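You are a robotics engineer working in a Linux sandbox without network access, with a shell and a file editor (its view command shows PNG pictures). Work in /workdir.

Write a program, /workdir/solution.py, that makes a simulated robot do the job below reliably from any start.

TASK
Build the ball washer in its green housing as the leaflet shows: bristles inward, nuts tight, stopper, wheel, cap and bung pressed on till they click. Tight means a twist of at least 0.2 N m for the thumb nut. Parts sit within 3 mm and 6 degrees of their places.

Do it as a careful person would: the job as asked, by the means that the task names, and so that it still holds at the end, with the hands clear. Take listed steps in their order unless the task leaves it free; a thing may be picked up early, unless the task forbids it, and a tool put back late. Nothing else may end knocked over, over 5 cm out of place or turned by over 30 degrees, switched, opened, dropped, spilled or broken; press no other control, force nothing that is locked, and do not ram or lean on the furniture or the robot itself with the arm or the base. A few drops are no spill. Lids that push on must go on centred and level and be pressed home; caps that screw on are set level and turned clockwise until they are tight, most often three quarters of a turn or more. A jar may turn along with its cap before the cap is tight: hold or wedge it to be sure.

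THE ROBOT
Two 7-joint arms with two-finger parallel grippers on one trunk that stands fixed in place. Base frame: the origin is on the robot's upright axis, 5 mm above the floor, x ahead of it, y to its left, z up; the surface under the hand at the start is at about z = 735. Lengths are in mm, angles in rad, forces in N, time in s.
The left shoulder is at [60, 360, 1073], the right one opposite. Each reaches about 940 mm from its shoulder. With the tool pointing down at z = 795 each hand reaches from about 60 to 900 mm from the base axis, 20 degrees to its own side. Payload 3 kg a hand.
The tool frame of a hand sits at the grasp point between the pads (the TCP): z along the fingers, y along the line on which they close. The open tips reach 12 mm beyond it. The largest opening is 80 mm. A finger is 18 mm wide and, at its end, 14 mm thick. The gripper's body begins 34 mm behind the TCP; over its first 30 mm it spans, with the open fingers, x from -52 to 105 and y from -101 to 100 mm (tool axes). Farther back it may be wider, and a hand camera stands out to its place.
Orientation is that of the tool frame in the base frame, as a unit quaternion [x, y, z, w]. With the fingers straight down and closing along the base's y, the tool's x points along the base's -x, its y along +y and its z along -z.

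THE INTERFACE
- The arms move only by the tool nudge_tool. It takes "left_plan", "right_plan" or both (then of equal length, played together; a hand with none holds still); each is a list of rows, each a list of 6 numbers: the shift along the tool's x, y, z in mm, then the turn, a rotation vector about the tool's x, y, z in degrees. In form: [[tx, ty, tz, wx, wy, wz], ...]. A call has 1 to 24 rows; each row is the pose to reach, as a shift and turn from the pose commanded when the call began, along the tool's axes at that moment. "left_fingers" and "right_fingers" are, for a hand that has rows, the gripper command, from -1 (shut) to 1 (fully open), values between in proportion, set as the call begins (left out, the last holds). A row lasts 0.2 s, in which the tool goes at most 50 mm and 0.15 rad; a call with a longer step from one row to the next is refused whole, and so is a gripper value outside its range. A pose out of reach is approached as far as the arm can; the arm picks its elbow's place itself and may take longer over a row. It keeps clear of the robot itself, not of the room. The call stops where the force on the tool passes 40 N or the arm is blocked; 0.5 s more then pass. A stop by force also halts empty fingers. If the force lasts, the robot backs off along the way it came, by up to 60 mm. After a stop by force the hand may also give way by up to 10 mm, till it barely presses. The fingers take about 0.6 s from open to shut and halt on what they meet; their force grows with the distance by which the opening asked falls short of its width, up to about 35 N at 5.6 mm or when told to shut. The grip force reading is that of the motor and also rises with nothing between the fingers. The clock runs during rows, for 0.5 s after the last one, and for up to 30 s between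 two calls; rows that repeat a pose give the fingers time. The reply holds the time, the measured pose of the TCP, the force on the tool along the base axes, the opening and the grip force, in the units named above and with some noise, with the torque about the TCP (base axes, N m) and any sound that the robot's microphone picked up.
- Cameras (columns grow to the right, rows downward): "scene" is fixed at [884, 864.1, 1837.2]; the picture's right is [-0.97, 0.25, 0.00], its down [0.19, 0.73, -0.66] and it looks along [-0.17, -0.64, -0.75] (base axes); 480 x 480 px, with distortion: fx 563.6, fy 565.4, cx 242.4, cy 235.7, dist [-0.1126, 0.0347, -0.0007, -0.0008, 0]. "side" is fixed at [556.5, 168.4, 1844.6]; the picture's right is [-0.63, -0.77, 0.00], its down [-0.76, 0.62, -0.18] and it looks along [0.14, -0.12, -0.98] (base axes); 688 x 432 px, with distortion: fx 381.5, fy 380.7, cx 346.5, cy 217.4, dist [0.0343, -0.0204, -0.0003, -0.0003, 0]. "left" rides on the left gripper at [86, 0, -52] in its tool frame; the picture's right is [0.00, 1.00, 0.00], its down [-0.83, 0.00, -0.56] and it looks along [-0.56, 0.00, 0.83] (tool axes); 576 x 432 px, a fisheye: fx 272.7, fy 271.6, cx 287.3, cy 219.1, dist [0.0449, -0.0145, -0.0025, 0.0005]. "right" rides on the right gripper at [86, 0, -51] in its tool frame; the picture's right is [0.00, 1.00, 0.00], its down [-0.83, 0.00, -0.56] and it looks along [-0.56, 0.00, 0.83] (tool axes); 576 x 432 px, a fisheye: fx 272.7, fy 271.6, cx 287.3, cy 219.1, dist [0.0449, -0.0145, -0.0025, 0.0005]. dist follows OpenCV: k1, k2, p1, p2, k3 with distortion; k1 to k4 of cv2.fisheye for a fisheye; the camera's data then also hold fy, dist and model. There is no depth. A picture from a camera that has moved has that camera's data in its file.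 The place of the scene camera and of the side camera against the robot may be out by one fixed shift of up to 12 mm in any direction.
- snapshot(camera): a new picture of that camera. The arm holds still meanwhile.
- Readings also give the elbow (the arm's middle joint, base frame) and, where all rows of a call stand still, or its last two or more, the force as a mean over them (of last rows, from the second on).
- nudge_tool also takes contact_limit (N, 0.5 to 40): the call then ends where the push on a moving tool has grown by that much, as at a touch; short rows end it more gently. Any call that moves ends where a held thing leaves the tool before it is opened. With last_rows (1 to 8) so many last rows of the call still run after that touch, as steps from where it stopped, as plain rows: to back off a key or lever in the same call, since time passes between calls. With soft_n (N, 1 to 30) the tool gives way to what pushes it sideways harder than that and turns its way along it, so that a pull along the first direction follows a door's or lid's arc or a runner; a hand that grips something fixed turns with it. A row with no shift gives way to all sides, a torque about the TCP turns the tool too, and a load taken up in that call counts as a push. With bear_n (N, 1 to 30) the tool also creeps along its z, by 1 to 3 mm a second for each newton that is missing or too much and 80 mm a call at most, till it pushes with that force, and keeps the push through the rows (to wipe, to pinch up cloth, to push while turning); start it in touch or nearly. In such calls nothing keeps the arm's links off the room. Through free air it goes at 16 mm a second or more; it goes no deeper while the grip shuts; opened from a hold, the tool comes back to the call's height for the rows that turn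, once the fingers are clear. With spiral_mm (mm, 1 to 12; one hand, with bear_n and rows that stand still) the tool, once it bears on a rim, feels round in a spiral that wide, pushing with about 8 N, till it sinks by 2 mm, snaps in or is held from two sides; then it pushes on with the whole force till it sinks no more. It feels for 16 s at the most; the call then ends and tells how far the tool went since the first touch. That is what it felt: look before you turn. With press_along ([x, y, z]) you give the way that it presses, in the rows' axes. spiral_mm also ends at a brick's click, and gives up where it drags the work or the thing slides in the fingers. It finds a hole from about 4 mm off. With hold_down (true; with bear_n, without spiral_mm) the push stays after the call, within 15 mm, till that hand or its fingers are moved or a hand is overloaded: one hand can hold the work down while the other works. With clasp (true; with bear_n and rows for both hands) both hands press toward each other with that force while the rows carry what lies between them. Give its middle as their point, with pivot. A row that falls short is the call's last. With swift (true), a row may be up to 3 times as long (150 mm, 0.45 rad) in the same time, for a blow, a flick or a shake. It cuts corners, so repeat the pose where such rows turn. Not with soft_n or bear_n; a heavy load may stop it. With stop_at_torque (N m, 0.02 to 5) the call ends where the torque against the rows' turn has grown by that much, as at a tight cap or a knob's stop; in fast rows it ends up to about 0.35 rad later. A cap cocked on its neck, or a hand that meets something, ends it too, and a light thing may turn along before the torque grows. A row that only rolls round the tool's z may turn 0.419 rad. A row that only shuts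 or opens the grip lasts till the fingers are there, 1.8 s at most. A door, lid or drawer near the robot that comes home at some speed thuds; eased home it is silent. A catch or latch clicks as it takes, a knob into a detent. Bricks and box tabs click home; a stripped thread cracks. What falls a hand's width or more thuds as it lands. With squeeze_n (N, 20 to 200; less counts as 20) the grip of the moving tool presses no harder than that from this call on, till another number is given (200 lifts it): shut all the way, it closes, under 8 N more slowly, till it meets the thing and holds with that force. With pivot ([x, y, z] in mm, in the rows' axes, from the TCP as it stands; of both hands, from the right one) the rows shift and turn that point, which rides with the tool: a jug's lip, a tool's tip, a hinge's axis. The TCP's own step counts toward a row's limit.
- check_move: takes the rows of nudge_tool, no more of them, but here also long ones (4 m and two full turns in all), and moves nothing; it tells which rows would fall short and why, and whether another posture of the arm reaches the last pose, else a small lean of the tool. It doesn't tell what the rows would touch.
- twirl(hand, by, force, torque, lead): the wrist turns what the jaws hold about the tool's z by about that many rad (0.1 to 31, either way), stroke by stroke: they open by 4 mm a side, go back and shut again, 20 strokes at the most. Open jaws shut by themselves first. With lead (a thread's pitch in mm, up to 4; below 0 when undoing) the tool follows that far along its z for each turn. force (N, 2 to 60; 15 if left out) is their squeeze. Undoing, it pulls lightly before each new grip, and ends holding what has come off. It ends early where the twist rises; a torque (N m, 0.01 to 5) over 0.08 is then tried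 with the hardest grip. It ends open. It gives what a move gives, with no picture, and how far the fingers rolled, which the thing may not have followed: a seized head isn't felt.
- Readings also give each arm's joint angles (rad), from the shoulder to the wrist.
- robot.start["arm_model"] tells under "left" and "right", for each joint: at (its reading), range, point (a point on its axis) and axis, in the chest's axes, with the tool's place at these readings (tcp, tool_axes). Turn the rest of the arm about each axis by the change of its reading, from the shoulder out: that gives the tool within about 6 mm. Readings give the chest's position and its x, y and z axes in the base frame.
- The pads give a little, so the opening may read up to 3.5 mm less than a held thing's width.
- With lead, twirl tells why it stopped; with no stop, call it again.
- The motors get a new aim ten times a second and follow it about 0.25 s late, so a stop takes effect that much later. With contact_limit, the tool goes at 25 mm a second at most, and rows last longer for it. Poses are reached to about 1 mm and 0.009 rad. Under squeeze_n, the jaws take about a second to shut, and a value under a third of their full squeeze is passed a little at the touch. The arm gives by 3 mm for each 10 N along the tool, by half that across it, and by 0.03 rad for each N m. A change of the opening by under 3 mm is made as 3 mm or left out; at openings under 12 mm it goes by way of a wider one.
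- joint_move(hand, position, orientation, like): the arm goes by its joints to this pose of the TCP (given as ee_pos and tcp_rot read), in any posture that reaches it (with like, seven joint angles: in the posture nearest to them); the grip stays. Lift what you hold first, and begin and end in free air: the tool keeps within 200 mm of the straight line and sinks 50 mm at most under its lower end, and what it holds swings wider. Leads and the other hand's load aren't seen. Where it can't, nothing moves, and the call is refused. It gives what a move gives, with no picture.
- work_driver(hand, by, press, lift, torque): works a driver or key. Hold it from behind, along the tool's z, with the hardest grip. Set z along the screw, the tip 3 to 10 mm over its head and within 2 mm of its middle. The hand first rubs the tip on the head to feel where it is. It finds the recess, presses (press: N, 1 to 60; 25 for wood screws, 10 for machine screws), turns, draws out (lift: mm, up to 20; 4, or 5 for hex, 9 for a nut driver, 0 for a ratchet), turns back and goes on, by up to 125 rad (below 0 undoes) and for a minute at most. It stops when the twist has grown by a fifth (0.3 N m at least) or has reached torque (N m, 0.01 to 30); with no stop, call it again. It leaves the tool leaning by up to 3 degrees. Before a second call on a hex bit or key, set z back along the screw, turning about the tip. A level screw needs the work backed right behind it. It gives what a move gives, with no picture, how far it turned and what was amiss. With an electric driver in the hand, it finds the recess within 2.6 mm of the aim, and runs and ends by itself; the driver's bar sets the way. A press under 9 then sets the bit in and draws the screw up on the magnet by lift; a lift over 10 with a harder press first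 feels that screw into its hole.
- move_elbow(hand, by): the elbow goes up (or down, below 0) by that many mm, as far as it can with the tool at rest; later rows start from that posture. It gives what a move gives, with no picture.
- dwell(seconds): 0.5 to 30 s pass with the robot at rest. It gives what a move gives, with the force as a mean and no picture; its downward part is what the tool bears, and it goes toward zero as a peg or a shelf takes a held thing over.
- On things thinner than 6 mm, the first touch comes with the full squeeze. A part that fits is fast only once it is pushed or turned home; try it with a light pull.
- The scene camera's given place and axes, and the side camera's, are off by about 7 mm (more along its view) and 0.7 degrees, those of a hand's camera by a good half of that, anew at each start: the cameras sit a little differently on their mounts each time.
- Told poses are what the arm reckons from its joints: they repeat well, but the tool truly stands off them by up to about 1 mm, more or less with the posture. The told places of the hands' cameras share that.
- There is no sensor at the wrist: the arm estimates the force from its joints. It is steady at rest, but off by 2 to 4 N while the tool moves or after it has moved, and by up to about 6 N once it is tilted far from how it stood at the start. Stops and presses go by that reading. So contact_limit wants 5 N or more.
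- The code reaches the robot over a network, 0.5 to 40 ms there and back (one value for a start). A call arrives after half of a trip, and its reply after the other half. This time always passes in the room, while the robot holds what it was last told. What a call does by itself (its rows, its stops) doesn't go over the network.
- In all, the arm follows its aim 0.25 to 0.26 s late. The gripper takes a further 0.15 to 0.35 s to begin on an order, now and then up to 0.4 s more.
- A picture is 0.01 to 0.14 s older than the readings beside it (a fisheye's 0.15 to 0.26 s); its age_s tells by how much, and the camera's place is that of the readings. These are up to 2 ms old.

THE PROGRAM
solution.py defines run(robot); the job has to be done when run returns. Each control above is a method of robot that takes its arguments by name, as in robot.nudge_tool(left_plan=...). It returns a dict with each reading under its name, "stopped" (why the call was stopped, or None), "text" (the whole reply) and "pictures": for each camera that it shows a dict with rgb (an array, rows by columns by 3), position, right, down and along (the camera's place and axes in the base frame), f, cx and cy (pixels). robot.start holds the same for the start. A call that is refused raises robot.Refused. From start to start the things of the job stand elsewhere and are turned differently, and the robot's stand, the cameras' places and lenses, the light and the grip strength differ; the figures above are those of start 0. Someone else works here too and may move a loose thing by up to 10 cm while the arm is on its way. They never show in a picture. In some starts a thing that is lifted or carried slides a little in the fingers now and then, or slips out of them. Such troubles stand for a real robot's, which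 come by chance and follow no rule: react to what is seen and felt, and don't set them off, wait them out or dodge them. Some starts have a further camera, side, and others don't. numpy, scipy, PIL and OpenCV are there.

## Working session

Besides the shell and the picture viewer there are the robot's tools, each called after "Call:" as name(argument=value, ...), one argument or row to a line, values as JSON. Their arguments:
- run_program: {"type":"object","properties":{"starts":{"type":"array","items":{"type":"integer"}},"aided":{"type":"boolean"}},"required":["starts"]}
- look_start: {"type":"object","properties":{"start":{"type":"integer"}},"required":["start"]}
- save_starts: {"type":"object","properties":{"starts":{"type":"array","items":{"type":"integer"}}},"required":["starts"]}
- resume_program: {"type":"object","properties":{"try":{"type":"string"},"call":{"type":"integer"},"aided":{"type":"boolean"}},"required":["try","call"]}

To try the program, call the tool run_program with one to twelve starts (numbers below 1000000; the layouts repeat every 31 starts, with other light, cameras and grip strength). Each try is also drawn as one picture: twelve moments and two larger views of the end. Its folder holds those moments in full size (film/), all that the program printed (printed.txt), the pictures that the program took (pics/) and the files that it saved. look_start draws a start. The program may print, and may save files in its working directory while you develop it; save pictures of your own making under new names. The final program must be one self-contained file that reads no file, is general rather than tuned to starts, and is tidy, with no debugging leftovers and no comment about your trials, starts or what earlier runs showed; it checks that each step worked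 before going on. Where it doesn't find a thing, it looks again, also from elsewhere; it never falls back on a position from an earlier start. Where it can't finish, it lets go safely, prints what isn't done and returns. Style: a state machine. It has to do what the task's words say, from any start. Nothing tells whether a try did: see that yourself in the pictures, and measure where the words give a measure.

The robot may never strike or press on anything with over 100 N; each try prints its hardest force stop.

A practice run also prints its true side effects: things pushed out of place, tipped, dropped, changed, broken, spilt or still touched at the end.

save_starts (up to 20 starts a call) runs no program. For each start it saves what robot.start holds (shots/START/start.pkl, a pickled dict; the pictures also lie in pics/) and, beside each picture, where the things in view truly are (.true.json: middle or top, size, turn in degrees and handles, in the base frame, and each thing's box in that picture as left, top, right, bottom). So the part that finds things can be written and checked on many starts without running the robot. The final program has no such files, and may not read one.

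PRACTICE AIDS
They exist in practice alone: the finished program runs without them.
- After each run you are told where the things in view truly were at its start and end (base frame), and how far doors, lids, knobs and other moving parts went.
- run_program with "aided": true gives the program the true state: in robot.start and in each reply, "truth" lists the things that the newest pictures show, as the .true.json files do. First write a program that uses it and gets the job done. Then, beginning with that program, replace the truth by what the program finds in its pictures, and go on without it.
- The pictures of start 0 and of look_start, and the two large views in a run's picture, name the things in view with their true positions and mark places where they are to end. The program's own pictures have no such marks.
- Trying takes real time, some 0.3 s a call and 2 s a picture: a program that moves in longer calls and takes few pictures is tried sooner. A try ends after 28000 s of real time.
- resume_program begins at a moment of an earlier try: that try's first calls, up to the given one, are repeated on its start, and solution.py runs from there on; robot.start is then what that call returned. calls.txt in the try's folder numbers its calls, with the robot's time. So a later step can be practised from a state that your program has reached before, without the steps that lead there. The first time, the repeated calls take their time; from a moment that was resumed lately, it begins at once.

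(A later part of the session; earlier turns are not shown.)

```bash
cd /workdir && cat > notes.sh <<'E'
#!/bin/bash
# notes.sh [run-suffix] [exclude-regex]
f=$(ls -d /workdir/runs/*$1 | tail -1)/notes.txt
grep -Ev "${2:-seen|goal|held|width}" $f | sed -E 's/stopped in row [0-9]+ \((left|right) hand\): //g; s/the force on the tool changed by as much as was asked; the ?c?/touch/; s/the (left|right) tool went since the first touch/went/; s/it sank and bears again, or is held from two sides; the com?/sank/' | awk '/ turn /{printf "%s%s%s ", ($3=="True"?"":"!"), substr($8,4),$9; next}/resettle/{printf "R "; next}{print ""; printf "%s ", substr($0,1,260)}' | sed 's/\.0\([],]\)/\1/g; s/, /,/g'; echo
E
chmod +x notes.sh; ./notes.sh
```

```text
[2] == thumb nut [98.9,0] right 25 195.0 16.97 26 1.68 
[43] insert 0.0 5.8 [2.3,0.9,0.3] ['touch'] 
[50] verify [-0.1,-0.2,3.5] 0.17 0.77 
[50] == thumb nut [-41.8,89.6] left 0 97.5 114.47 26 0.01 
[90] insert 0.0 5.68 [3.4,-0.4,0.6] ['touch'] 
[97] verify [0.8,-0.8,4.2] 0.21 0.83 
[97] == thumb nut [-41.8,-89.6] right 0 232.5 249.47 26 0.01 
[136] insert 0.0 6.28 [0.6,0.4,0.2] ['touch'] 
[138] spiral 5.48 [0.9,-0.7,6.6] ['went: [0.2,0.5,-0.9]'] 
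[143] verify [0.4,1,3.9] 0.42 0.72 
[143] stroke left 0 189.47 39.47 1.45 R 3,126,3,-24,2,-175,2,35,2,-115,1,94,1,-57,0,153,0,2,0,-149,9,60,9,-91,8,154,
[211] stroke right 25 39.47 339.47 5.85 3,36,3,-24,3,-84,R 3,-145,3,153,R 3,91,2,31,2,-30,2,-92,2,-153,2,147,2,86,1,26,1,-35,1,-95,1,-155,R 1,145,1,85,0,25,0,-35,0,-95,0,-155,0,145,0,85,9,25,9,-34,9,-94,9,-154,R 9,145,9,85,8,25,8,-28,
[365] stroke right 0 324.47 174.47 1.44 3,143,3,-8,2,-157,2,53,2,-98,1,112,1,-38,0,172,0,22,9,-128,9,82,9,-68,8,178,
[426] stroke left 0 189.47 39.47 1.45 8,4,8,-94,8,-98,8,-102,!8,-102,!8,-101,!8,-101,!8,-101,!8,-101,!8,-102,!8,-102,!8,-102,8,-105,8,-107,8,-109,
[505] stroke right 25 39.47 339.47 5.85 8,-89,8,-148,8,153,8,140,8,139,8,138,8,137,R 8,136,8,135,8,134,!8,134,!8,134,!8,134,!8,134,!8,134,!8,134,!8,134,!8,134,8,132,8,130,8,129,
[609] stroke right 0 324.47 174.47 1.44 8,29,8,-38,8,-40,8,-41,!8,-41,!8,-41,!8,-41,!8,-41,!8,-41,!8,-41,!8,-41,!8,-41,8,-42,8,-43,8,-44,
[685] == stopper [-50,0] right 35 352.5 1.97 22 2.91 
[720] insert 0.0 4.67 [0.1,0.1,-2.6] ['touch'] 
[723] press 0.38 [-5.4,-2.4,24.6] ['heard: snap'] 
[728] verify [-0.5,-0.7,0.6] 0.71 0.88 
[728] == bearing bush [0,0] right 0 236.31 249.47 27.4 1.07 
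[763] insert 0.0 0.1 [-0.9,-1,-0.3] ['touch'] 
[768] verify [0.1,0.9,-3] 0.18 0.63 
[768] == wheel [0,0] right 0 217.5 249.47 58 0.05 
[803] insert 0.0 2.14 [-1.4,0.4,-0.6] ['touch'] 
[804] press 0.75 [-10.7,-4,24.6] ['heard: snap'] 
[809] verify [0.5,1.8,-0.6] 0.3 0.78 
[809] == groove brush [-101.9,-91.8] left 0 116.31 91.97 20.8 0.01 
[848] insert 0.0 1.99 [3.3,0.1,-0.3] ['touch'] 
[853] verify [-0.3,0.1,2] 0.17 0.71 
[853] == towel post [91.8,-99.9] right 25 41.31 339.47 13.6 2.82 
[892] insert 0.0 31.19 [-1.2,0.1,-2.3] ['touch'] 
[899] verify [0.2,0.2,2.3] 0.06 0.86 
[899] == bung [-101.8,92] left -15 142.5 121.97 15.6 1.28 
```

```bash
cd /workdir && ls -la . src exp dev runs | head -150 && wc -l src/*.py && cat build.sh resume.sh notes.sh
```

```text
.:
total 124
drwxr-xr-x 10 agent agent  4096 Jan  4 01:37 .
drwxr-xr-x 22 root  root   4096 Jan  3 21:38 ..
-rwxr-xr-x  1 agent agent   185 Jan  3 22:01 build.sh
drwxr-xr-x  2 agent agent  4096 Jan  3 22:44 dev
drwxr-xr-x  2 agent agent  4096 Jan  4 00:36 exp
-rwxr-xr-x  1 agent agent   598 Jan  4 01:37 notes.sh
drwxr-xr-x  2 agent agent  4096 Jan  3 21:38 pics
-rwxr-xr-x  1 agent agent   450 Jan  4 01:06 resume.sh
drwxr-xr-x 34 agent agent  4096 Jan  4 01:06 runs
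drwxr-xr-x 42 agent agent  4096 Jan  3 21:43 shots
-rw-r--r--  1 agent agent 73270 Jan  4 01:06 solution.py
drwxr-xr-x  2 agent agent  4096 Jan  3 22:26 src
drwxr-xr-x  3 agent agent  4096 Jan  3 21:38 start0
drwxr-xr-x  2 agent agent  4096 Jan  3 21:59 v

dev:
total 292
drwxr-xr-x  2 agent agent  4096 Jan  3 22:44 .
drwxr-xr-x 10 agent agent  4096 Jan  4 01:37 ..
-rw-r--r--  1 agent agent  3219 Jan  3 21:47 base0.py
-rw-r--r--  1 agent agent  3589 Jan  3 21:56 cal005.pkl
-rw-r--r--  1 agent agent 24914 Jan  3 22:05 cal_all.pkl
-rw-r--r--  1 agent agent  6952 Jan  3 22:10 cal_all2.pkl
-rw-r--r--  1 agent agent   963 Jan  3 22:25 calls.py
-rw-r--r--  1 agent agent  3387 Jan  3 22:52 ctx.py
-rw-r--r--  1 agent agent  2381 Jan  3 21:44 geo.py
-rw-r--r--  1 agent agent 63489 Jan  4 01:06 lib.py
-rw-r--r--  1 agent agent   650 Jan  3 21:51 logview.py
-rw-r--r--  1 agent agent  4416 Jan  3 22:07 m_all.py
-rw-r--r--  1 agent agent  3390 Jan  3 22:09 m_all2.py
-rw-r--r--  1 agent agent  2626 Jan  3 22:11 m_col.py
-rw-r--r--  1 agent agent  1003 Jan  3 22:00 m_h2.py
-rw-r--r--  1 agent agent  1396 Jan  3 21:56 m_housing.py
-rw-r--r--  1 agent agent  3605 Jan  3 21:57 m_parts.py
-rw-r--r--  1 agent agent  1147 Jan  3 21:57 m_side.py
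-rw-r--r--  1 agent agent  4493 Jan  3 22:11 meas.py
-rw-r--r--  1 agent agent   664 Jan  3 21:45 mont.py
-rw-r--r--  1 agent agent 34963 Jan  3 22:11 parts_all.pkl
-rw-r--r--  1 agent agent   829 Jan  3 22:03 pv.py
-rw-r--r--  1 agent agent  1986 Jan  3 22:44 rec.py
-rw-r--r--  1 agent agent  3294 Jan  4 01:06 recorder.py
-rw-r--r--  1 agent agent   246 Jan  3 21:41 show_start.py
-rw-r--r--  1 agent agent  2167 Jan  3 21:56 sift005.pkl
-rw-r--r--  1 agent agent  2011 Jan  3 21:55 sift_cal.py
-rw-r--r--  1 agent agent   342 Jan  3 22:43 t1.py
-rw-r--r--  1 agent agent  1317 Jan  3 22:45 t2.py
-rw-r--r--  1 agent agent  1775 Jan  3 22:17 t_find.py
-rw-r--r--  1 agent agent  1890 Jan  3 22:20 t_plan.py
-rw-r--r--  1 agent agent  1254 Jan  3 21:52 util.py
-rw-r--r--  1 agent agent 34536 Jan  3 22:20 worlds.pkl

exp:
total 48
drwxr-xr-x  2 agent agent 4096 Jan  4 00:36 .
drwxr-xr-x 10 agent agent 4096 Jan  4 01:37 ..
-rw-r--r--  1 agent agent  406 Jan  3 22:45 e1.py
-rw-r--r--  1 agent agent 1234 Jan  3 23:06 e2.py
-rw-r--r--  1 agent agent 1104 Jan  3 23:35 e3.py
-rw-r--r--  1 agent agent  765 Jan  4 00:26 e4.py
-rw-r--r--  1 agent agent  880 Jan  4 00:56 e5.py
-rw-r--r--  1 agent agent   25 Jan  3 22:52 last.py
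-rw-r--r--  1 agent agent 6487 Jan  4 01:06 resume.py
-rw-r--r--  1 agent agent 1472 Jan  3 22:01 survey.py
-rw-r--r--  1 agent agent  845 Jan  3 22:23 touch.py

runs:
total 136
drwxr-xr-x 34 agent agent 4096 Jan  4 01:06 .
drwxr-xr-x 10 agent agent 4096 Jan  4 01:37 ..
drwxr-xr-x  4 agent agent 4096 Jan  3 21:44 003_start2
drwxr-xr-x  4 agent agent 4096 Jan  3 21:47 004_start2
drwxr-xr-x  4 agent agent 4096 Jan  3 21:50 005_start2
drwxr-xr-x  4 agent agent 4096 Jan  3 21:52 006_start14
drwxr-xr-x  4 agent agent 4096 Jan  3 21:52 006_start19
drwxr-xr-x  4 agent agent 4096 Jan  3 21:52 006_start21
drwxr-xr-x  4 agent agent 4096 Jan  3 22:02 007_start0
drwxr-xr-x  4 agent agent 4096 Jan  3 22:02 007_start30
drwxr-xr-x  4 agent agent 4096 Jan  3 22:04 008_start12
drwxr-xr-x  4 agent agent 4096 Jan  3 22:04 008_start16
drwxr-xr-x  4 agent agent 4096 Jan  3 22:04 008_start18
drwxr-xr-x  4 agent agent 4096 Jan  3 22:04 008_start21
drwxr-xr-x  4 agent agent 4096 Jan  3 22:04 008_start23
drwxr-xr-x  4 agent agent 4096 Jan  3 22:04 008_start4
drwxr-xr-x  4 agent agent 4096 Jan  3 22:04 008_start7
drwxr-xr-x  4 agent agent 4096 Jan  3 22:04 008_start8
drwxr-xr-x  4 agent agent 4096 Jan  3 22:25 009_start0
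drwxr-xr-x  4 agent agent 4096 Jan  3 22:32 010_start2
drwxr-xr-x  4 agent agent 4096 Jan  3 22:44 011_start2
drwxr-xr-x  4 agent agent 4096 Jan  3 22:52 012_start2
drwxr-xr-x  4 agent agent 4096 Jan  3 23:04 013_start2
drwxr-xr-x  4 agent agent 4096 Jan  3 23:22 014_start2
drwxr-xr-x  4 agent agent 4096 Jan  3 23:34 015_start2
drwxr-xr-x  4 agent agent 4096 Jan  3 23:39 016_start2
drwxr-xr-x  4 agent agent 4096 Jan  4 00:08 017_start2
drwxr-xr-x  4 agent agent 4096 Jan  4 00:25 018_start2
drwxr-xr-x  4 agent agent 4096 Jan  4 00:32 019_start2
drwxr-xr-x  4 agent agent 4096 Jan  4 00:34 020_start2
drwxr-xr-x  4 agent agent 4096 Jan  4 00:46 021_start2
drwxr-xr-x  4 agent agent 4096 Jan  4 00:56 022_start2
drwxr-xr-x  4 agent agent 4096 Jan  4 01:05 023_start2
drwxr-xr-x  4 agent agent 4096 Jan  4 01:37 024_start2

src:
total 84
drwxr-xr-x  2 agent agent  4096 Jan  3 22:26 .
drwxr-xr-x 10 agent agent  4096 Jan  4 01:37 ..
-rw-r--r--  1 agent agent   444 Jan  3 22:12 00_head.py
-rw-r--r--  1 agent agent  6918 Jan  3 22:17 10_geometry.py
-rw-r--r--  1 agent agent 11889 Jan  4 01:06 20_models.py
-rw-r--r--  1 agent agent 14101 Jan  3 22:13 30_vision.py
-rw-r--r--  1 agent agent  8014 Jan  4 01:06 40_arm.py
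-rw-r--r--  1 agent agent  5604 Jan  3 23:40 50_plan.py
-rw-r--r--  1 agent agent  3341 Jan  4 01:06 60_bench.py
-rw-r--r--  1 agent agent 13178 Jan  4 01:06 70_machine.py
   14 src/00_head.py
  186 src/10_geometry.py
  227 src/20_models.py
  291 src/30_vision.py
  160 src/40_arm.py
  123 src/50_plan.py
   76 src/60_bench.py
  278 src/70_machine.py
 1355 total
#!/bin/bash
# build.sh [experiment.py] : library for offline work, and solution.py with the recorder
cd /workdir
cat src/*.py > dev/lib.py
cat src/*.py $@ dev/recorder.py > solution.py
#!/bin/bash
# resume.sh run done last [extra.py]: builds solution.py to go on from the moment that many parts were done; prints the call
cd /workdir
python - <<P
import pickle,glob
K=pickle.load(open(sorted(glob.glob('runs/*$1'))[-1]+'/kept.pkl','rb'))
k=[k for k in K if k['done']==$2][0]
open('exp/resume.py','w').write(f"from numpy import float64\nRESUME={k!r}\nLAST=$3\nSTOP_AT_NUT=False\n");print('call',k['call'])
P
./build.sh exp/resume.py $4
#!/bin/bash
# notes.sh [run-suffix] [exclude-regex]
f=$(ls -d /workdir/runs/*$1 | tail -1)/notes.txt
grep -Ev "${2:-seen|goal|held|width}" $f | sed -E 's/stopped in row [0-9]+ \((left|right) hand\): //g; s/the force on the tool changed by as much as was asked; the ?c?/touch/; s/the (left|right) tool went since the first touch/went/; s/it sank and bears again, or is held from two sides; the com?/sank/' | awk '/ turn /{printf "%s%s%s ", ($3=="True"?"":"!"), substr($8,4),$9; next}/resettle/{printf "R "; next}{print ""; printf "%s ", substr($0,1,260)}' | sed 's/\.0\([],]\)/\1/g; s/, /,/g'; echo
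```

```bash
cd /workdir && cat src/00_head.py src/10_geometry.py src/20_models.py
```

```text
"""Builds the ball washer of the leaflet with a two-armed robot.

Lengths are in mm and angles in degrees, unless a name says otherwise.  A pose is a 4 x 4 matrix.
A part's frame has its origin in the middle of its foot and z up its axis.
"""
import itertools
from dataclasses import dataclass, field
from enum import Enum, auto
from functools import cached_property

import cv2
import numpy as np
from scipy.spatial.transform import Rotation


# ----------------------------------------------------------------------------------------------
# Geometry
# ----------------------------------------------------------------------------------------------

UP = np.array([0.0, 0.0, 1.0])
norm = np.linalg.norm
inverse = np.linalg.inv


def dot(first, second):
    return (first * second).sum(axis=-1)


def unit(vectors):
    return vectors / (norm(vectors, axis=-1, keepdims=True) + 1e-12)


def turn(vector):
    """Rotation matrix of a rotation vector."""
    return cv2.Rodrigues(np.radians(np.asarray(vector, float)))[0]


def turn_vector(matrix):
    return Rotation.from_matrix(matrix[:3, :3]).as_rotvec(degrees=True)


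def pose(position=(0, 0, 0), rotation=np.eye(3)):
    result = np.eye(4)
    result[:3, :3], result[:3, 3] = rotation, position
    return result


def upright(position, yaw=0.0):
    return pose(position, turn(UP * yaw))


def apply(frame, points):
    return np.asarray(points, float) @ frame[:3, :3].T + frame[:3, 3]


def shifted(frame, shift):
    return pose(frame[:3, 3] + shift, frame[:3, :3])


def raised(frame, height):
    return shifted(frame, UP * height)


def moved(frame, step, pivot):
    """The frame shifted by step[:3] and turned by step[3:] about the pivot."""
    rotation = turn(step[3:6])
    return pose(pivot + step[:3] - rotation @ pivot, rotation) @ frame


def heading(vector):
    return np.degrees(np.arctan2(vector[1], vector[0]))


def polar(radius, angle, z=0.0):
    return np.array([radius * np.cos(np.radians(angle)), radius * np.sin(np.radians(angle)), z])


def wrap(angle):
    return (angle + 180.0) % 360.0 - 180.0


def swing(start, end):
    """Shortest rotation vector that takes one unit vector to another."""
    axis = np.cross(start, end)
    return unit(axis) * np.degrees(np.arctan2(norm(axis), np.dot(start, end)))


def tilt_of(frame):
    return np.degrees(np.arccos(np.clip(frame[2, 2], -1, 1)))


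def yaw_of(frame):
    return heading(frame[:3, 0])


def rectangle(x0, x1, y0, y1):
    return np.array([[x0, y0], [x1, y0], [x1, y1], [x0, y1]], float)


class Shape:
    """A rigid body of upright tubes and prisms, with the edges that a camera sees of it."""

    def __init__(self, spacing=2.0):
        self.spacing = spacing
        self.tubes, self.prisms, self.plans = [], [], []
        self.edges = np.zeros((0, 7))       # point, tangent, and a radius where it is a flank

    def _add(self, points, tangents, radius=0.0):
        points, tangents = np.broadcast_arrays(points, tangents)
        radii = np.broadcast_to(radius, len(points))
        self.edges = np.vstack([self.edges, np.column_stack([points, tangents, radii])])
        return self

    def _shares(self, length, least):
        count = max(least, int(length / self.spacing + 0.37))
        return (np.arange(count) + 0.5) / count

    def circle(self, radius, z, at=(0, 0), arc=(0, 360)):
        span = arc[1] - arc[0]
        angles = arc[0] + span * self._shares(radius * np.radians(span), int(span / 22))
        return self._add([polar(radius, a, z) + (at[0], at[1], 0) for a in angles],
                         [polar(1, a + 90) for a in angles])

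    def line(self, start, end):
        way = np.subtract(end, start)
        return self._add(start + self._shares(norm(way), 2)[:, None] * way, way / norm(way))

    def flank(self, radius, z0, z1, at=(0, 0)):
        """The two outlines of a cylinder, which depend on where it is seen from."""
        heights = z0 + (z1 - z0) * self._shares(z1 - z0, 1)
        return self._add([(at[0], at[1], z) for z in heights], UP, radius)

    def tube(self, radius, z0, z1, bore=0.0, at=(0, 0), edges="top flank"):
        self.tubes.append((at[0], at[1], radius, bore, z0, z1))
        if "top" in edges:
            self.circle(radius, z1, at)
            if bore:
                self.circle(bore, z1, at)
        if "foot" in edges:
            self.circle(radius, z0, at)
        if "flank" in edges:
            self.flank(radius, z0, z1, at)
        return self

    def prism(self, corners, z0, z1, yaw=0.0, edges=""):
        """A convex prism; its corners run anticlockwise."""
        corners = np.asarray(corners, float) @ turn(UP * yaw)[:2, :2].T
        following = np.roll(corners, -1, axis=0)
        normals = (following - corners)[:, ::-1] * (1, -1)
        normals /= norm(normals, axis=1, keepdims=True)
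        walls = np.column_stack([normals, 0 * normals[:, 0], (normals * corners).sum(axis=1)])
        self.prisms.append(np.vstack([walls, [0, 0, 1, z1], [0, 0, -1, -z0]]))
        self.plans.append((corners, z1))
        for a, b in zip(corners, following):
            if "top" in edges:
                self.line((*a, z1), (*b, z1))
            if "foot" in edges:
                self.line((*a, z0), (*b, z0))
            if "flank" in edges:
                self.line((*a, z0), (*a, z1))
        return self

    @property
    def height(self):
        return self.edges[:, 2].max()

    def outline(self, eye):
        """Points and tangents of all edges, for an eye given in the shape's frame."""
        points, tangents, radii = self.edges[:, :3].copy(), self.edges[:, 3:6], self.edges[:, 6]
        flanks = radii > 0
        toward = (eye - points[flanks]) * (1, 1, 0)
        distance = norm(toward, axis=1, keepdims=True) + 1e-9
        radius = radii[flanks, None]
        cosine = np.minimum(radius / distance, 1.0)
        middle = points[flanks] + toward / distance * radius * cosine
        aside = np.cross(UP, toward / distance) * radius * np.sqrt(1 - cosine ** 2)
        points[flanks] = middle + aside
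        return np.vstack([points, middle - aside]), np.vstack([tangents, tangents[flanks]])

    def hides(self, points, eye, grow=-0.25):
        """Which of the points lie behind the shape, itself grown by a margin."""
        ways = eye - points
        ways[np.abs(ways) < 1e-9] = 1e-9
        hidden = np.zeros(len(points), bool)
        for x, y, radius, bore, z0, z1 in self.tubes:
            ends = (np.array([[z0 - grow], [z1 + grow]]) - points[:, 2]) / ways[:, 2]
            first, last = np.clip(np.sort(ends, axis=0), 0, 1)
            start, way = points[:, :2] - (x, y), ways[:, :2]
            nearest = np.clip(-(start * way).sum(axis=1) / (way * way).sum(axis=1), first, last)
            near, enter, leave = (norm(start + way * share[:, None], axis=1)
                                  for share in (nearest, first, last))
            hidden |= ((last > first) & (near < radius + grow)
                       & (np.maximum(enter, leave) > (bore - grow if bore else -1)))
        for planes in self.prisms:
            speed = ways @ planes[:, :3].T + 1e-12
            cuts = (planes[:, 3] + grow - points @ planes[:, :3].T) / speed
            hidden |= (np.where(speed < 0, cuts, 0).max(axis=1)
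                       < np.where(speed > 0, cuts, 1).min(axis=1))
        return hidden


# ----------------------------------------------------------------------------------------------
# The hand, the housing and the parts
# ----------------------------------------------------------------------------------------------

CAMERA_AXES = turn((0, -34.2, 0)) @ turn((0, 0, 90))
IMAGE_CIRCLE = 1.06

# A finger's x runs outward from its pad, its y toward its tip and its z toward the camera.
FINGER = (Shape().prism(rectangle(0, 14.4, -5.5, 11.5), -8.8, 8.8)
          .prism([(8, -5), (18, -24), (26.5, -24), (15.8, -5)], -10, 10)
          .prism(rectangle(13, 26.5, -40, -23), -10.5, 10.5))
FINGER_MARKS = (Shape(1.0).line((9.39, -4, 8.4), (9.39, 9, 8.4))
                .line((14.38, -3, 8.4), (14.38, 9, 8.4))
                .line((2, 10.78, 8.4), (8, 10.78, 8.4))
                .line((7.93, -4.86, -7), (7.93, -4.86, 7))
                .line((1, -4.86, -8.04), (7, -4.86, -8.04))
                .line((16.5, -6, 8.45), (24.36, -20, 9.85))
                .line((9.11, -7, -9.37), (16.75, -20, -10.77)))
PALM = Shape().prism(rectangle(-24, 24, -101, 101), -100, -34)
PAD_MIDDLE, PAD_HALF, TIP = 3.2, 8.8, 12.0


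def box_skin(xs, ys, zs, spacing):
    """Points on the faces of a box."""
    lines = [np.linspace(low, high, int((high - low) / spacing) + 2) for low, high in (xs, ys, zs)]
    points = np.stack(np.meshgrid(*lines), axis=-1).reshape(-1, 3)
    return points[((points == points.min(axis=0)) | (points == points.max(axis=0))).any(axis=1)]


FINGER_SKIN = np.vstack([box_skin((0, 14.4), (-5, TIP), (-PAD_HALF, PAD_HALF), 3),
                         [(15.5 + 1.1 * k, -5 - 1.9 * k, z) for k in range(11) for z in range(-10, 11, 4)]])
HAND_SKIN = np.vstack([box_skin((-22, 22), (-101, 101), (-55, -34), 9),
                       box_skin((-31, 31), (-101, 101), (-100, -58), 12),
                       box_skin((-52, -22), (-18, 18), (-80, -38), 9),
                       box_skin((60, 110), (-20, 20), (-85, -38), 9),
                       box_skin((-50, 85), (-45, 45), (-160, -95), 15)])


def finger_frames(width):
    return [pose((0, side * width / 2, 0), np.array([[0, 0, 1], [side, 0, 0], [0, 1, 0]]))
            for side in (1, -1)]


def hand_bodies(tool, width):
    return [(PALM, tool)] + [(FINGER, tool @ frame) for frame in finger_frames(width)]


STUDS = [polar(98.9, angle) for angle in (0, 115, -115)]
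POST_SOCKET, GROOVE_SOCKET, DRAIN = (91.85, -99.9), (-101.9, -91.8), (-101.8, 92.05)
FILL_HOLE = (-50.0, 0.0)


def housing_shape():
    """The housing's x points from its label to the lone stud."""
    shape = Shape(3.0).prism(rectangle(-124.5, 118.55, -121.4, 121.4), 0, 7.75)
    for z in (0, 7.75):
        for x in (-124.5, 118.55):
            shape.line((x, -106, z), (x, 106, z))
        for y in (-121.4, 121.4):
            shape.line((-106, y, z), (106, y, z))
    shape.tube(77.57, 8, 64.05, 73.67, edges="").circle(73.67, 65.3).circle(77.57, 64.05)
    shape.tube(87.95, 46.2, 50.2, 77.5, edges="").circle(87.95, 50.2)
    shape.tube(3.85, 8, 57, edges="flank")
    for stud in STUDS:
        shape.tube(6.8, 8, 80, at=stud).tube(2.8, 80, 98, at=stud, edges="flank").circle(2.4, 99, stud)
    return (shape.tube(10.26, 8, 38.65, 5.42, POST_SOCKET).tube(13.4, 8, 34.6, 8.5, GROOVE_SOCKET)
            .tube(11.3, 8, 28.6, 6.44, DRAIN))


HOUSING = housing_shape()
RIM = Shape(14.0).circle(73.67, 65.3).circle(77.57, 64.05)
RACK = Shape(10.0).prism(rectangle(-23.5, 21, -145, 145), 0, 18.3, edges="top")
TRAY = Shape(10.0).prism(rectangle(-24, 76, -72, 72), 0, 18.3, edges="top")     # about the cap


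def cover_shape():
    shape = Shape().tube(17, 25.5, 42, 9.2).tube(87, 0, 21, 78.5, edges="foot")
    shape.circle(22, 25.5, FILL_HOLE)
    corners = []
    for stud, following in ((STUDS[0], 115), (STUDS[1], 245), (STUDS[2], 0)):
        angle = heading(stud)
        ear = [stud + polar(13, angle + aside, 25.5) for aside in (-41.6, 0, 41.6)]
        before, after = polar(87, angle - 41.6, 25.5), polar(87, angle + 41.6, 25.5)
        shape.line(before, ear[0]).line(ear[2], after).circle(3.8, 25.5, stud)
        shape.circle(13, 25.5, stud, (angle - 41.6, angle + 41.6))
        shape.circle(87, 25.5, arc=(angle + 41.6, following - 41.6))
        corners += [before, *ear, after, polar(87, (angle + following) / 2)]
    return shape.prism(np.array(corners)[:, :2], 21, 25.5)


def brush_shape():
    """A brush's bristles point along -x; its origin lies under the middle of its head."""
    return (Shape(1.5).prism(rectangle(-5.9, 5.9, -14.7, 14.7), 50.2, 63.6, edges="top foot flank")
            .prism(rectangle(0.9, 6, -14.75, 14.75), 1, 50, edges="foot flank")
            .prism(rectangle(-8.2, 0.9, -10.8, 10.8), 1, 48, edges="foot"))


def leaflet_shape():
    """The leaning card, as a flight of steps."""
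    shape = Shape()
    for step in range(27):
        shape.prism(rectangle(5.4 * step, 160, -218, 218), 10 * step, 10 * step + 10)
    return shape


def spots(radius, z, count=8):
    return np.array([polar(radius, angle, z) for angle in np.arange(count) * 360 / count])


# Colours are bounds on the logarithms of brightness, red / green and green / blue, each taken
# against the wood of the table in the same picture.
GREEN = [((-9, -9, -0.32), (0, -0.38, 9))]
BLUE = [((-9, -9, -9), (9, -0.25, -0.55))]
RED = [((-9, 0.3, -9), (9, 9, 0.25))]
ORANGE = [((-9, 0.22, 0.2), (9, 9, 9))]
YELLOW = [((-9, -0.3, 0.25), (9, 0.27, 9))]
BRASS = YELLOW + [((0.4, -9, -9), (9, 9, 9))]
WHITE = [((0.05, -0.45, -0.6), (9, -0.07, -0.1))]
GREY = [((-0.5, -0.45, -0.6), (9, -0.07, -0.13))]
BLACK = [((-9, -0.38, -0.6), (-0.22, 0.05, -0.02))]
WOOD = [((-0.5, -0.15, -0.2), (0.4, 0.2, 0.25))]


@dataclass(eq=False)
class Kind:
    """What a kind of thing looks like, and how it is taken and put in."""
    name: str
    shape: Shape
    colour: list
    inside: np.ndarray              # points that show its colour
    outside: np.ndarray             # points beside it that don't
    yaws: tuple = (0,)              # turns to try; a round thing has just one
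    stands: float = 0.0             # height of its foot over the table, where it is laid out
    grips: list = field(default_factory=list)
    entry: float = 0.0              # height over its seat at which it first meets its mate
    drop: float = 0.0               # how far it may slide down by itself, once it is guided
    clicks: bool = False

    @property
    def round(self):
        return len(self.yaws) == 1


@dataclass
class Grip:
    width: float
    lowest: float                   # the fingertips stay above this height of the part
    aside: float = 0.0              # from the part's axis to the grip, along the line of closing
    facings: tuple = None           # headings of the camera in the part's frame, if not free
    margin: float = 12.0            # how much wider than the part the fingers open
    most_lean: float = 90.0

    @property
    def opening(self):
        return self.width + self.margin


def brush_kind(name, colour):
    inside = np.array([(x, y, 64) for x in (-2, 2) for y in (-11, -4, 4, 11)])
    outside = np.array([(x, y, 64) for x, y in ((0, -22), (0, 22), (-14, 0), (14, 0), (-40, 0), (40, 0))])
    return Kind(name, brush_shape(), colour, inside, outside, tuple(range(-36, 37, 6)), stands=5,
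                grips=[Grip(12, 51, facings=(90, 270), margin=8),
                       Grip(30, 51, facings=(0, 180), margin=3.5)], entry=47, drop=10)


SQUARE = np.array([apply(upright(0, yaw), (1, y, 0)) for yaw in range(0, 360, 90)
                   for y in (-0.85, -0.4, 0.4, 0.85)])
LEAFLET_FACE = pose((0, 0, 0), turn((0, 28.2, 0)))
LEAFLET = Kind("leaflet", leaflet_shape(), WHITE,
               apply(LEAFLET_FACE, [(0, y, z) for y in range(-200, 201, 50) for z in (6, 16)]),
               np.array([(-8, y, 0) for y in range(-200, 201, 50)] + [(5, -230, 0), (5, 230, 0)]),
               tuple(range(-45, 46, 3)))
BODY = Kind("housing", HOUSING, GREEN, SQUARE * 113 + (-3, 0, 8), SQUARE * 133 + (-3, 0, 0),
            tuple(range(-42, 43, 3)))
FLOOR_BRUSH = Kind("floor brush", Shape(1.5).tube(52.8, 0, 4, edges="foot").tube(12.8, 11, 28, 4.2),
                   BLUE, np.vstack([spots(8.5, 28), spots(52, 3, 4)]), spots(66, 0),
                   grips=[Grip(25.6, 15)], entry=43, drop=16)
STIFF_BRUSH, SOFT_BRUSH = brush_kind("stiff brush", RED), brush_kind("soft brush", WHITE)
RING = Kind("seal ring", Shape(3.0).tube(86.6, 0, 8.5, 78.5, edges="top foot").circle(78.5, 0),
            RED, spots(82.5, 6, 16), spots(62, 0),
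            grips=[Grip(8.1, 4, side * 82.5, margin=8, most_lean=10) for side in (1, -1)], entry=14, drop=12)
ROTOR = Kind("rotor brush", Shape(1.5).tube(18, 0, 33.3, edges="top").tube(5, 33.3, 86, edges="flank")
             .circle(3.4, 88), YELLOW, spots(12, 33), spots(40, 0), grips=[Grip(10, 58)], entry=15, drop=3)
COVER = Kind("cover", cover_shape(), WHITE, np.vstack([spots(79, 25.5, 12), np.array(STUDS) * 1.07 + UP * 25.5]),
             np.array([(-50, -12, 25.5), (-50, 12, 25.5), (0, 0, 42)] + [polar(97, a, 25.5) for a in (57, 180, -57)]),
             tuple(range(-60, 61, 5)), grips=[Grip(34, 27.5)], entry=19, drop=2)
NUT = Kind("thumb nut", Shape(1.5).tube(13, 4, 13.3, 3.25, edges="top foot flank").tube(7, 0, 4, edges="flank"),
           BRASS, spots(8.5, 13), spots(24, 6), grips=[Grip(26, 3.5)], entry=12)
STOPPER = Kind("stopper", Shape(1.5).tube(26, 6, 8.6, edges="top").tube(11, 8.6, 25).tube(21.5, 0, 6, edges="foot"),
               BLUE, spots(19, 8.6), spots(37, 4), grips=[Grip(22, 11)], entry=6, clicks=True)
BUSH = Kind("bearing bush", Shape(1.5).tube(13.7, 17.5, 27.5, 5.2, edges="top foot flank").tube(8.8, 0, 17.5, edges="flank"),
            GREY, spots(9.5, 27.5), spots(22, 20), stands=5, grips=[Grip(27.4, 18)], entry=46, drop=3)
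WHEEL = Kind("wheel", Shape(1.5).tube(29.5, 15, 29.5, 6.5, edges="top foot flank").tube(11.7, 0, 15, edges="flank"),
             BLACK, spots(22, 29.5), spots(42, 25), grips=[Grip(58, 14)], entry=18, clicks=True)
GROOVE_BRUSH = Kind("groove brush", Shape(1.5).tube(7.9, 0, 37, edges="flank").tube(10.4, 57, 71, edges="flank").circle(6.9, 77.5),
                    WOOD, spots(4, 76), spots(0, 0, 0), stands=5, grips=[Grip(20.8, 55)], entry=27, drop=8)
POST = Kind("towel post", Shape(1.5).tube(4.8, 0, 30, edges="flank").tube(6.8, 30, 85, edges="flank").tube(12, 92, 94.6, edges="top").circle(6, 100),
            GREY, spots(7, 97), spots(20, 97), stands=5, grips=[Grip(13.6, 64)], entry=31, drop=8)
BUNG = Kind("bung", Shape(1.5).tube(6, 0, 10, edges="flank").tube(11.4, 10, 13, edges="top foot").tube(7.8, 13, 29.4),
            ORANGE, spots(4.5, 27), spots(22, 13), stands=9, grips=[Grip(15.6, 15)], entry=11, clicks=True)
CAP = Kind("cap", Shape(1.5).tube(5.5, 0, 6.7, edges="flank").tube(13, 6.7, 15.5, edges="top foot flank").tube(9, 15.5, 18.5, edges=""),
           RED, spots(8.5, 16), spots(21, 11), stands=12, grips=[Grip(26, 8)], entry=8, clicks=True)


# The leaflet's steps: what goes in, and where its frame comes to lie in that of the housing.
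COVER_SEAT = 61.3
COVER_TOP = COVER_SEAT + 26.2
STEPS = [
    (FLOOR_BRUSH, [upright((0, 0, 16))]),
    (STIFF_BRUSH, [upright(polar(63.6, angle, 16), angle) for angle in (30, 150, -90)]),
    (SOFT_BRUSH, [upright(polar(63.6, angle, 16), angle) for angle in (-30, 90, -150)]),
    (RING, [upright((0, 0, 51.7))]),
    (ROTOR, [upright((0, 0, 44))]),
    (COVER, [upright((0, 0, COVER_SEAT))]),
    (NUT, [upright(stud + UP * COVER_TOP) for stud in STUDS]),
    (STOPPER, [upright((*FILL_HOLE, COVER_TOP - 6))]),
    (BUSH, [upright((0, 0, 86.3))]),
    (WHEEL, [upright((0, 0, 114.5))]),
    (GROOVE_BRUSH, [upright((*GROOVE_SOCKET, 8))]),
    (POST, [upright((*POST_SOCKET, 8))]),
    (BUNG, [upright((*DRAIN, 19))]),
    (CAP, [upright((0, 0, 138))]),
]

MATES = {STOPPER: COVER, BUSH: COVER, WHEEL: COVER, CAP: WHEEL}
```

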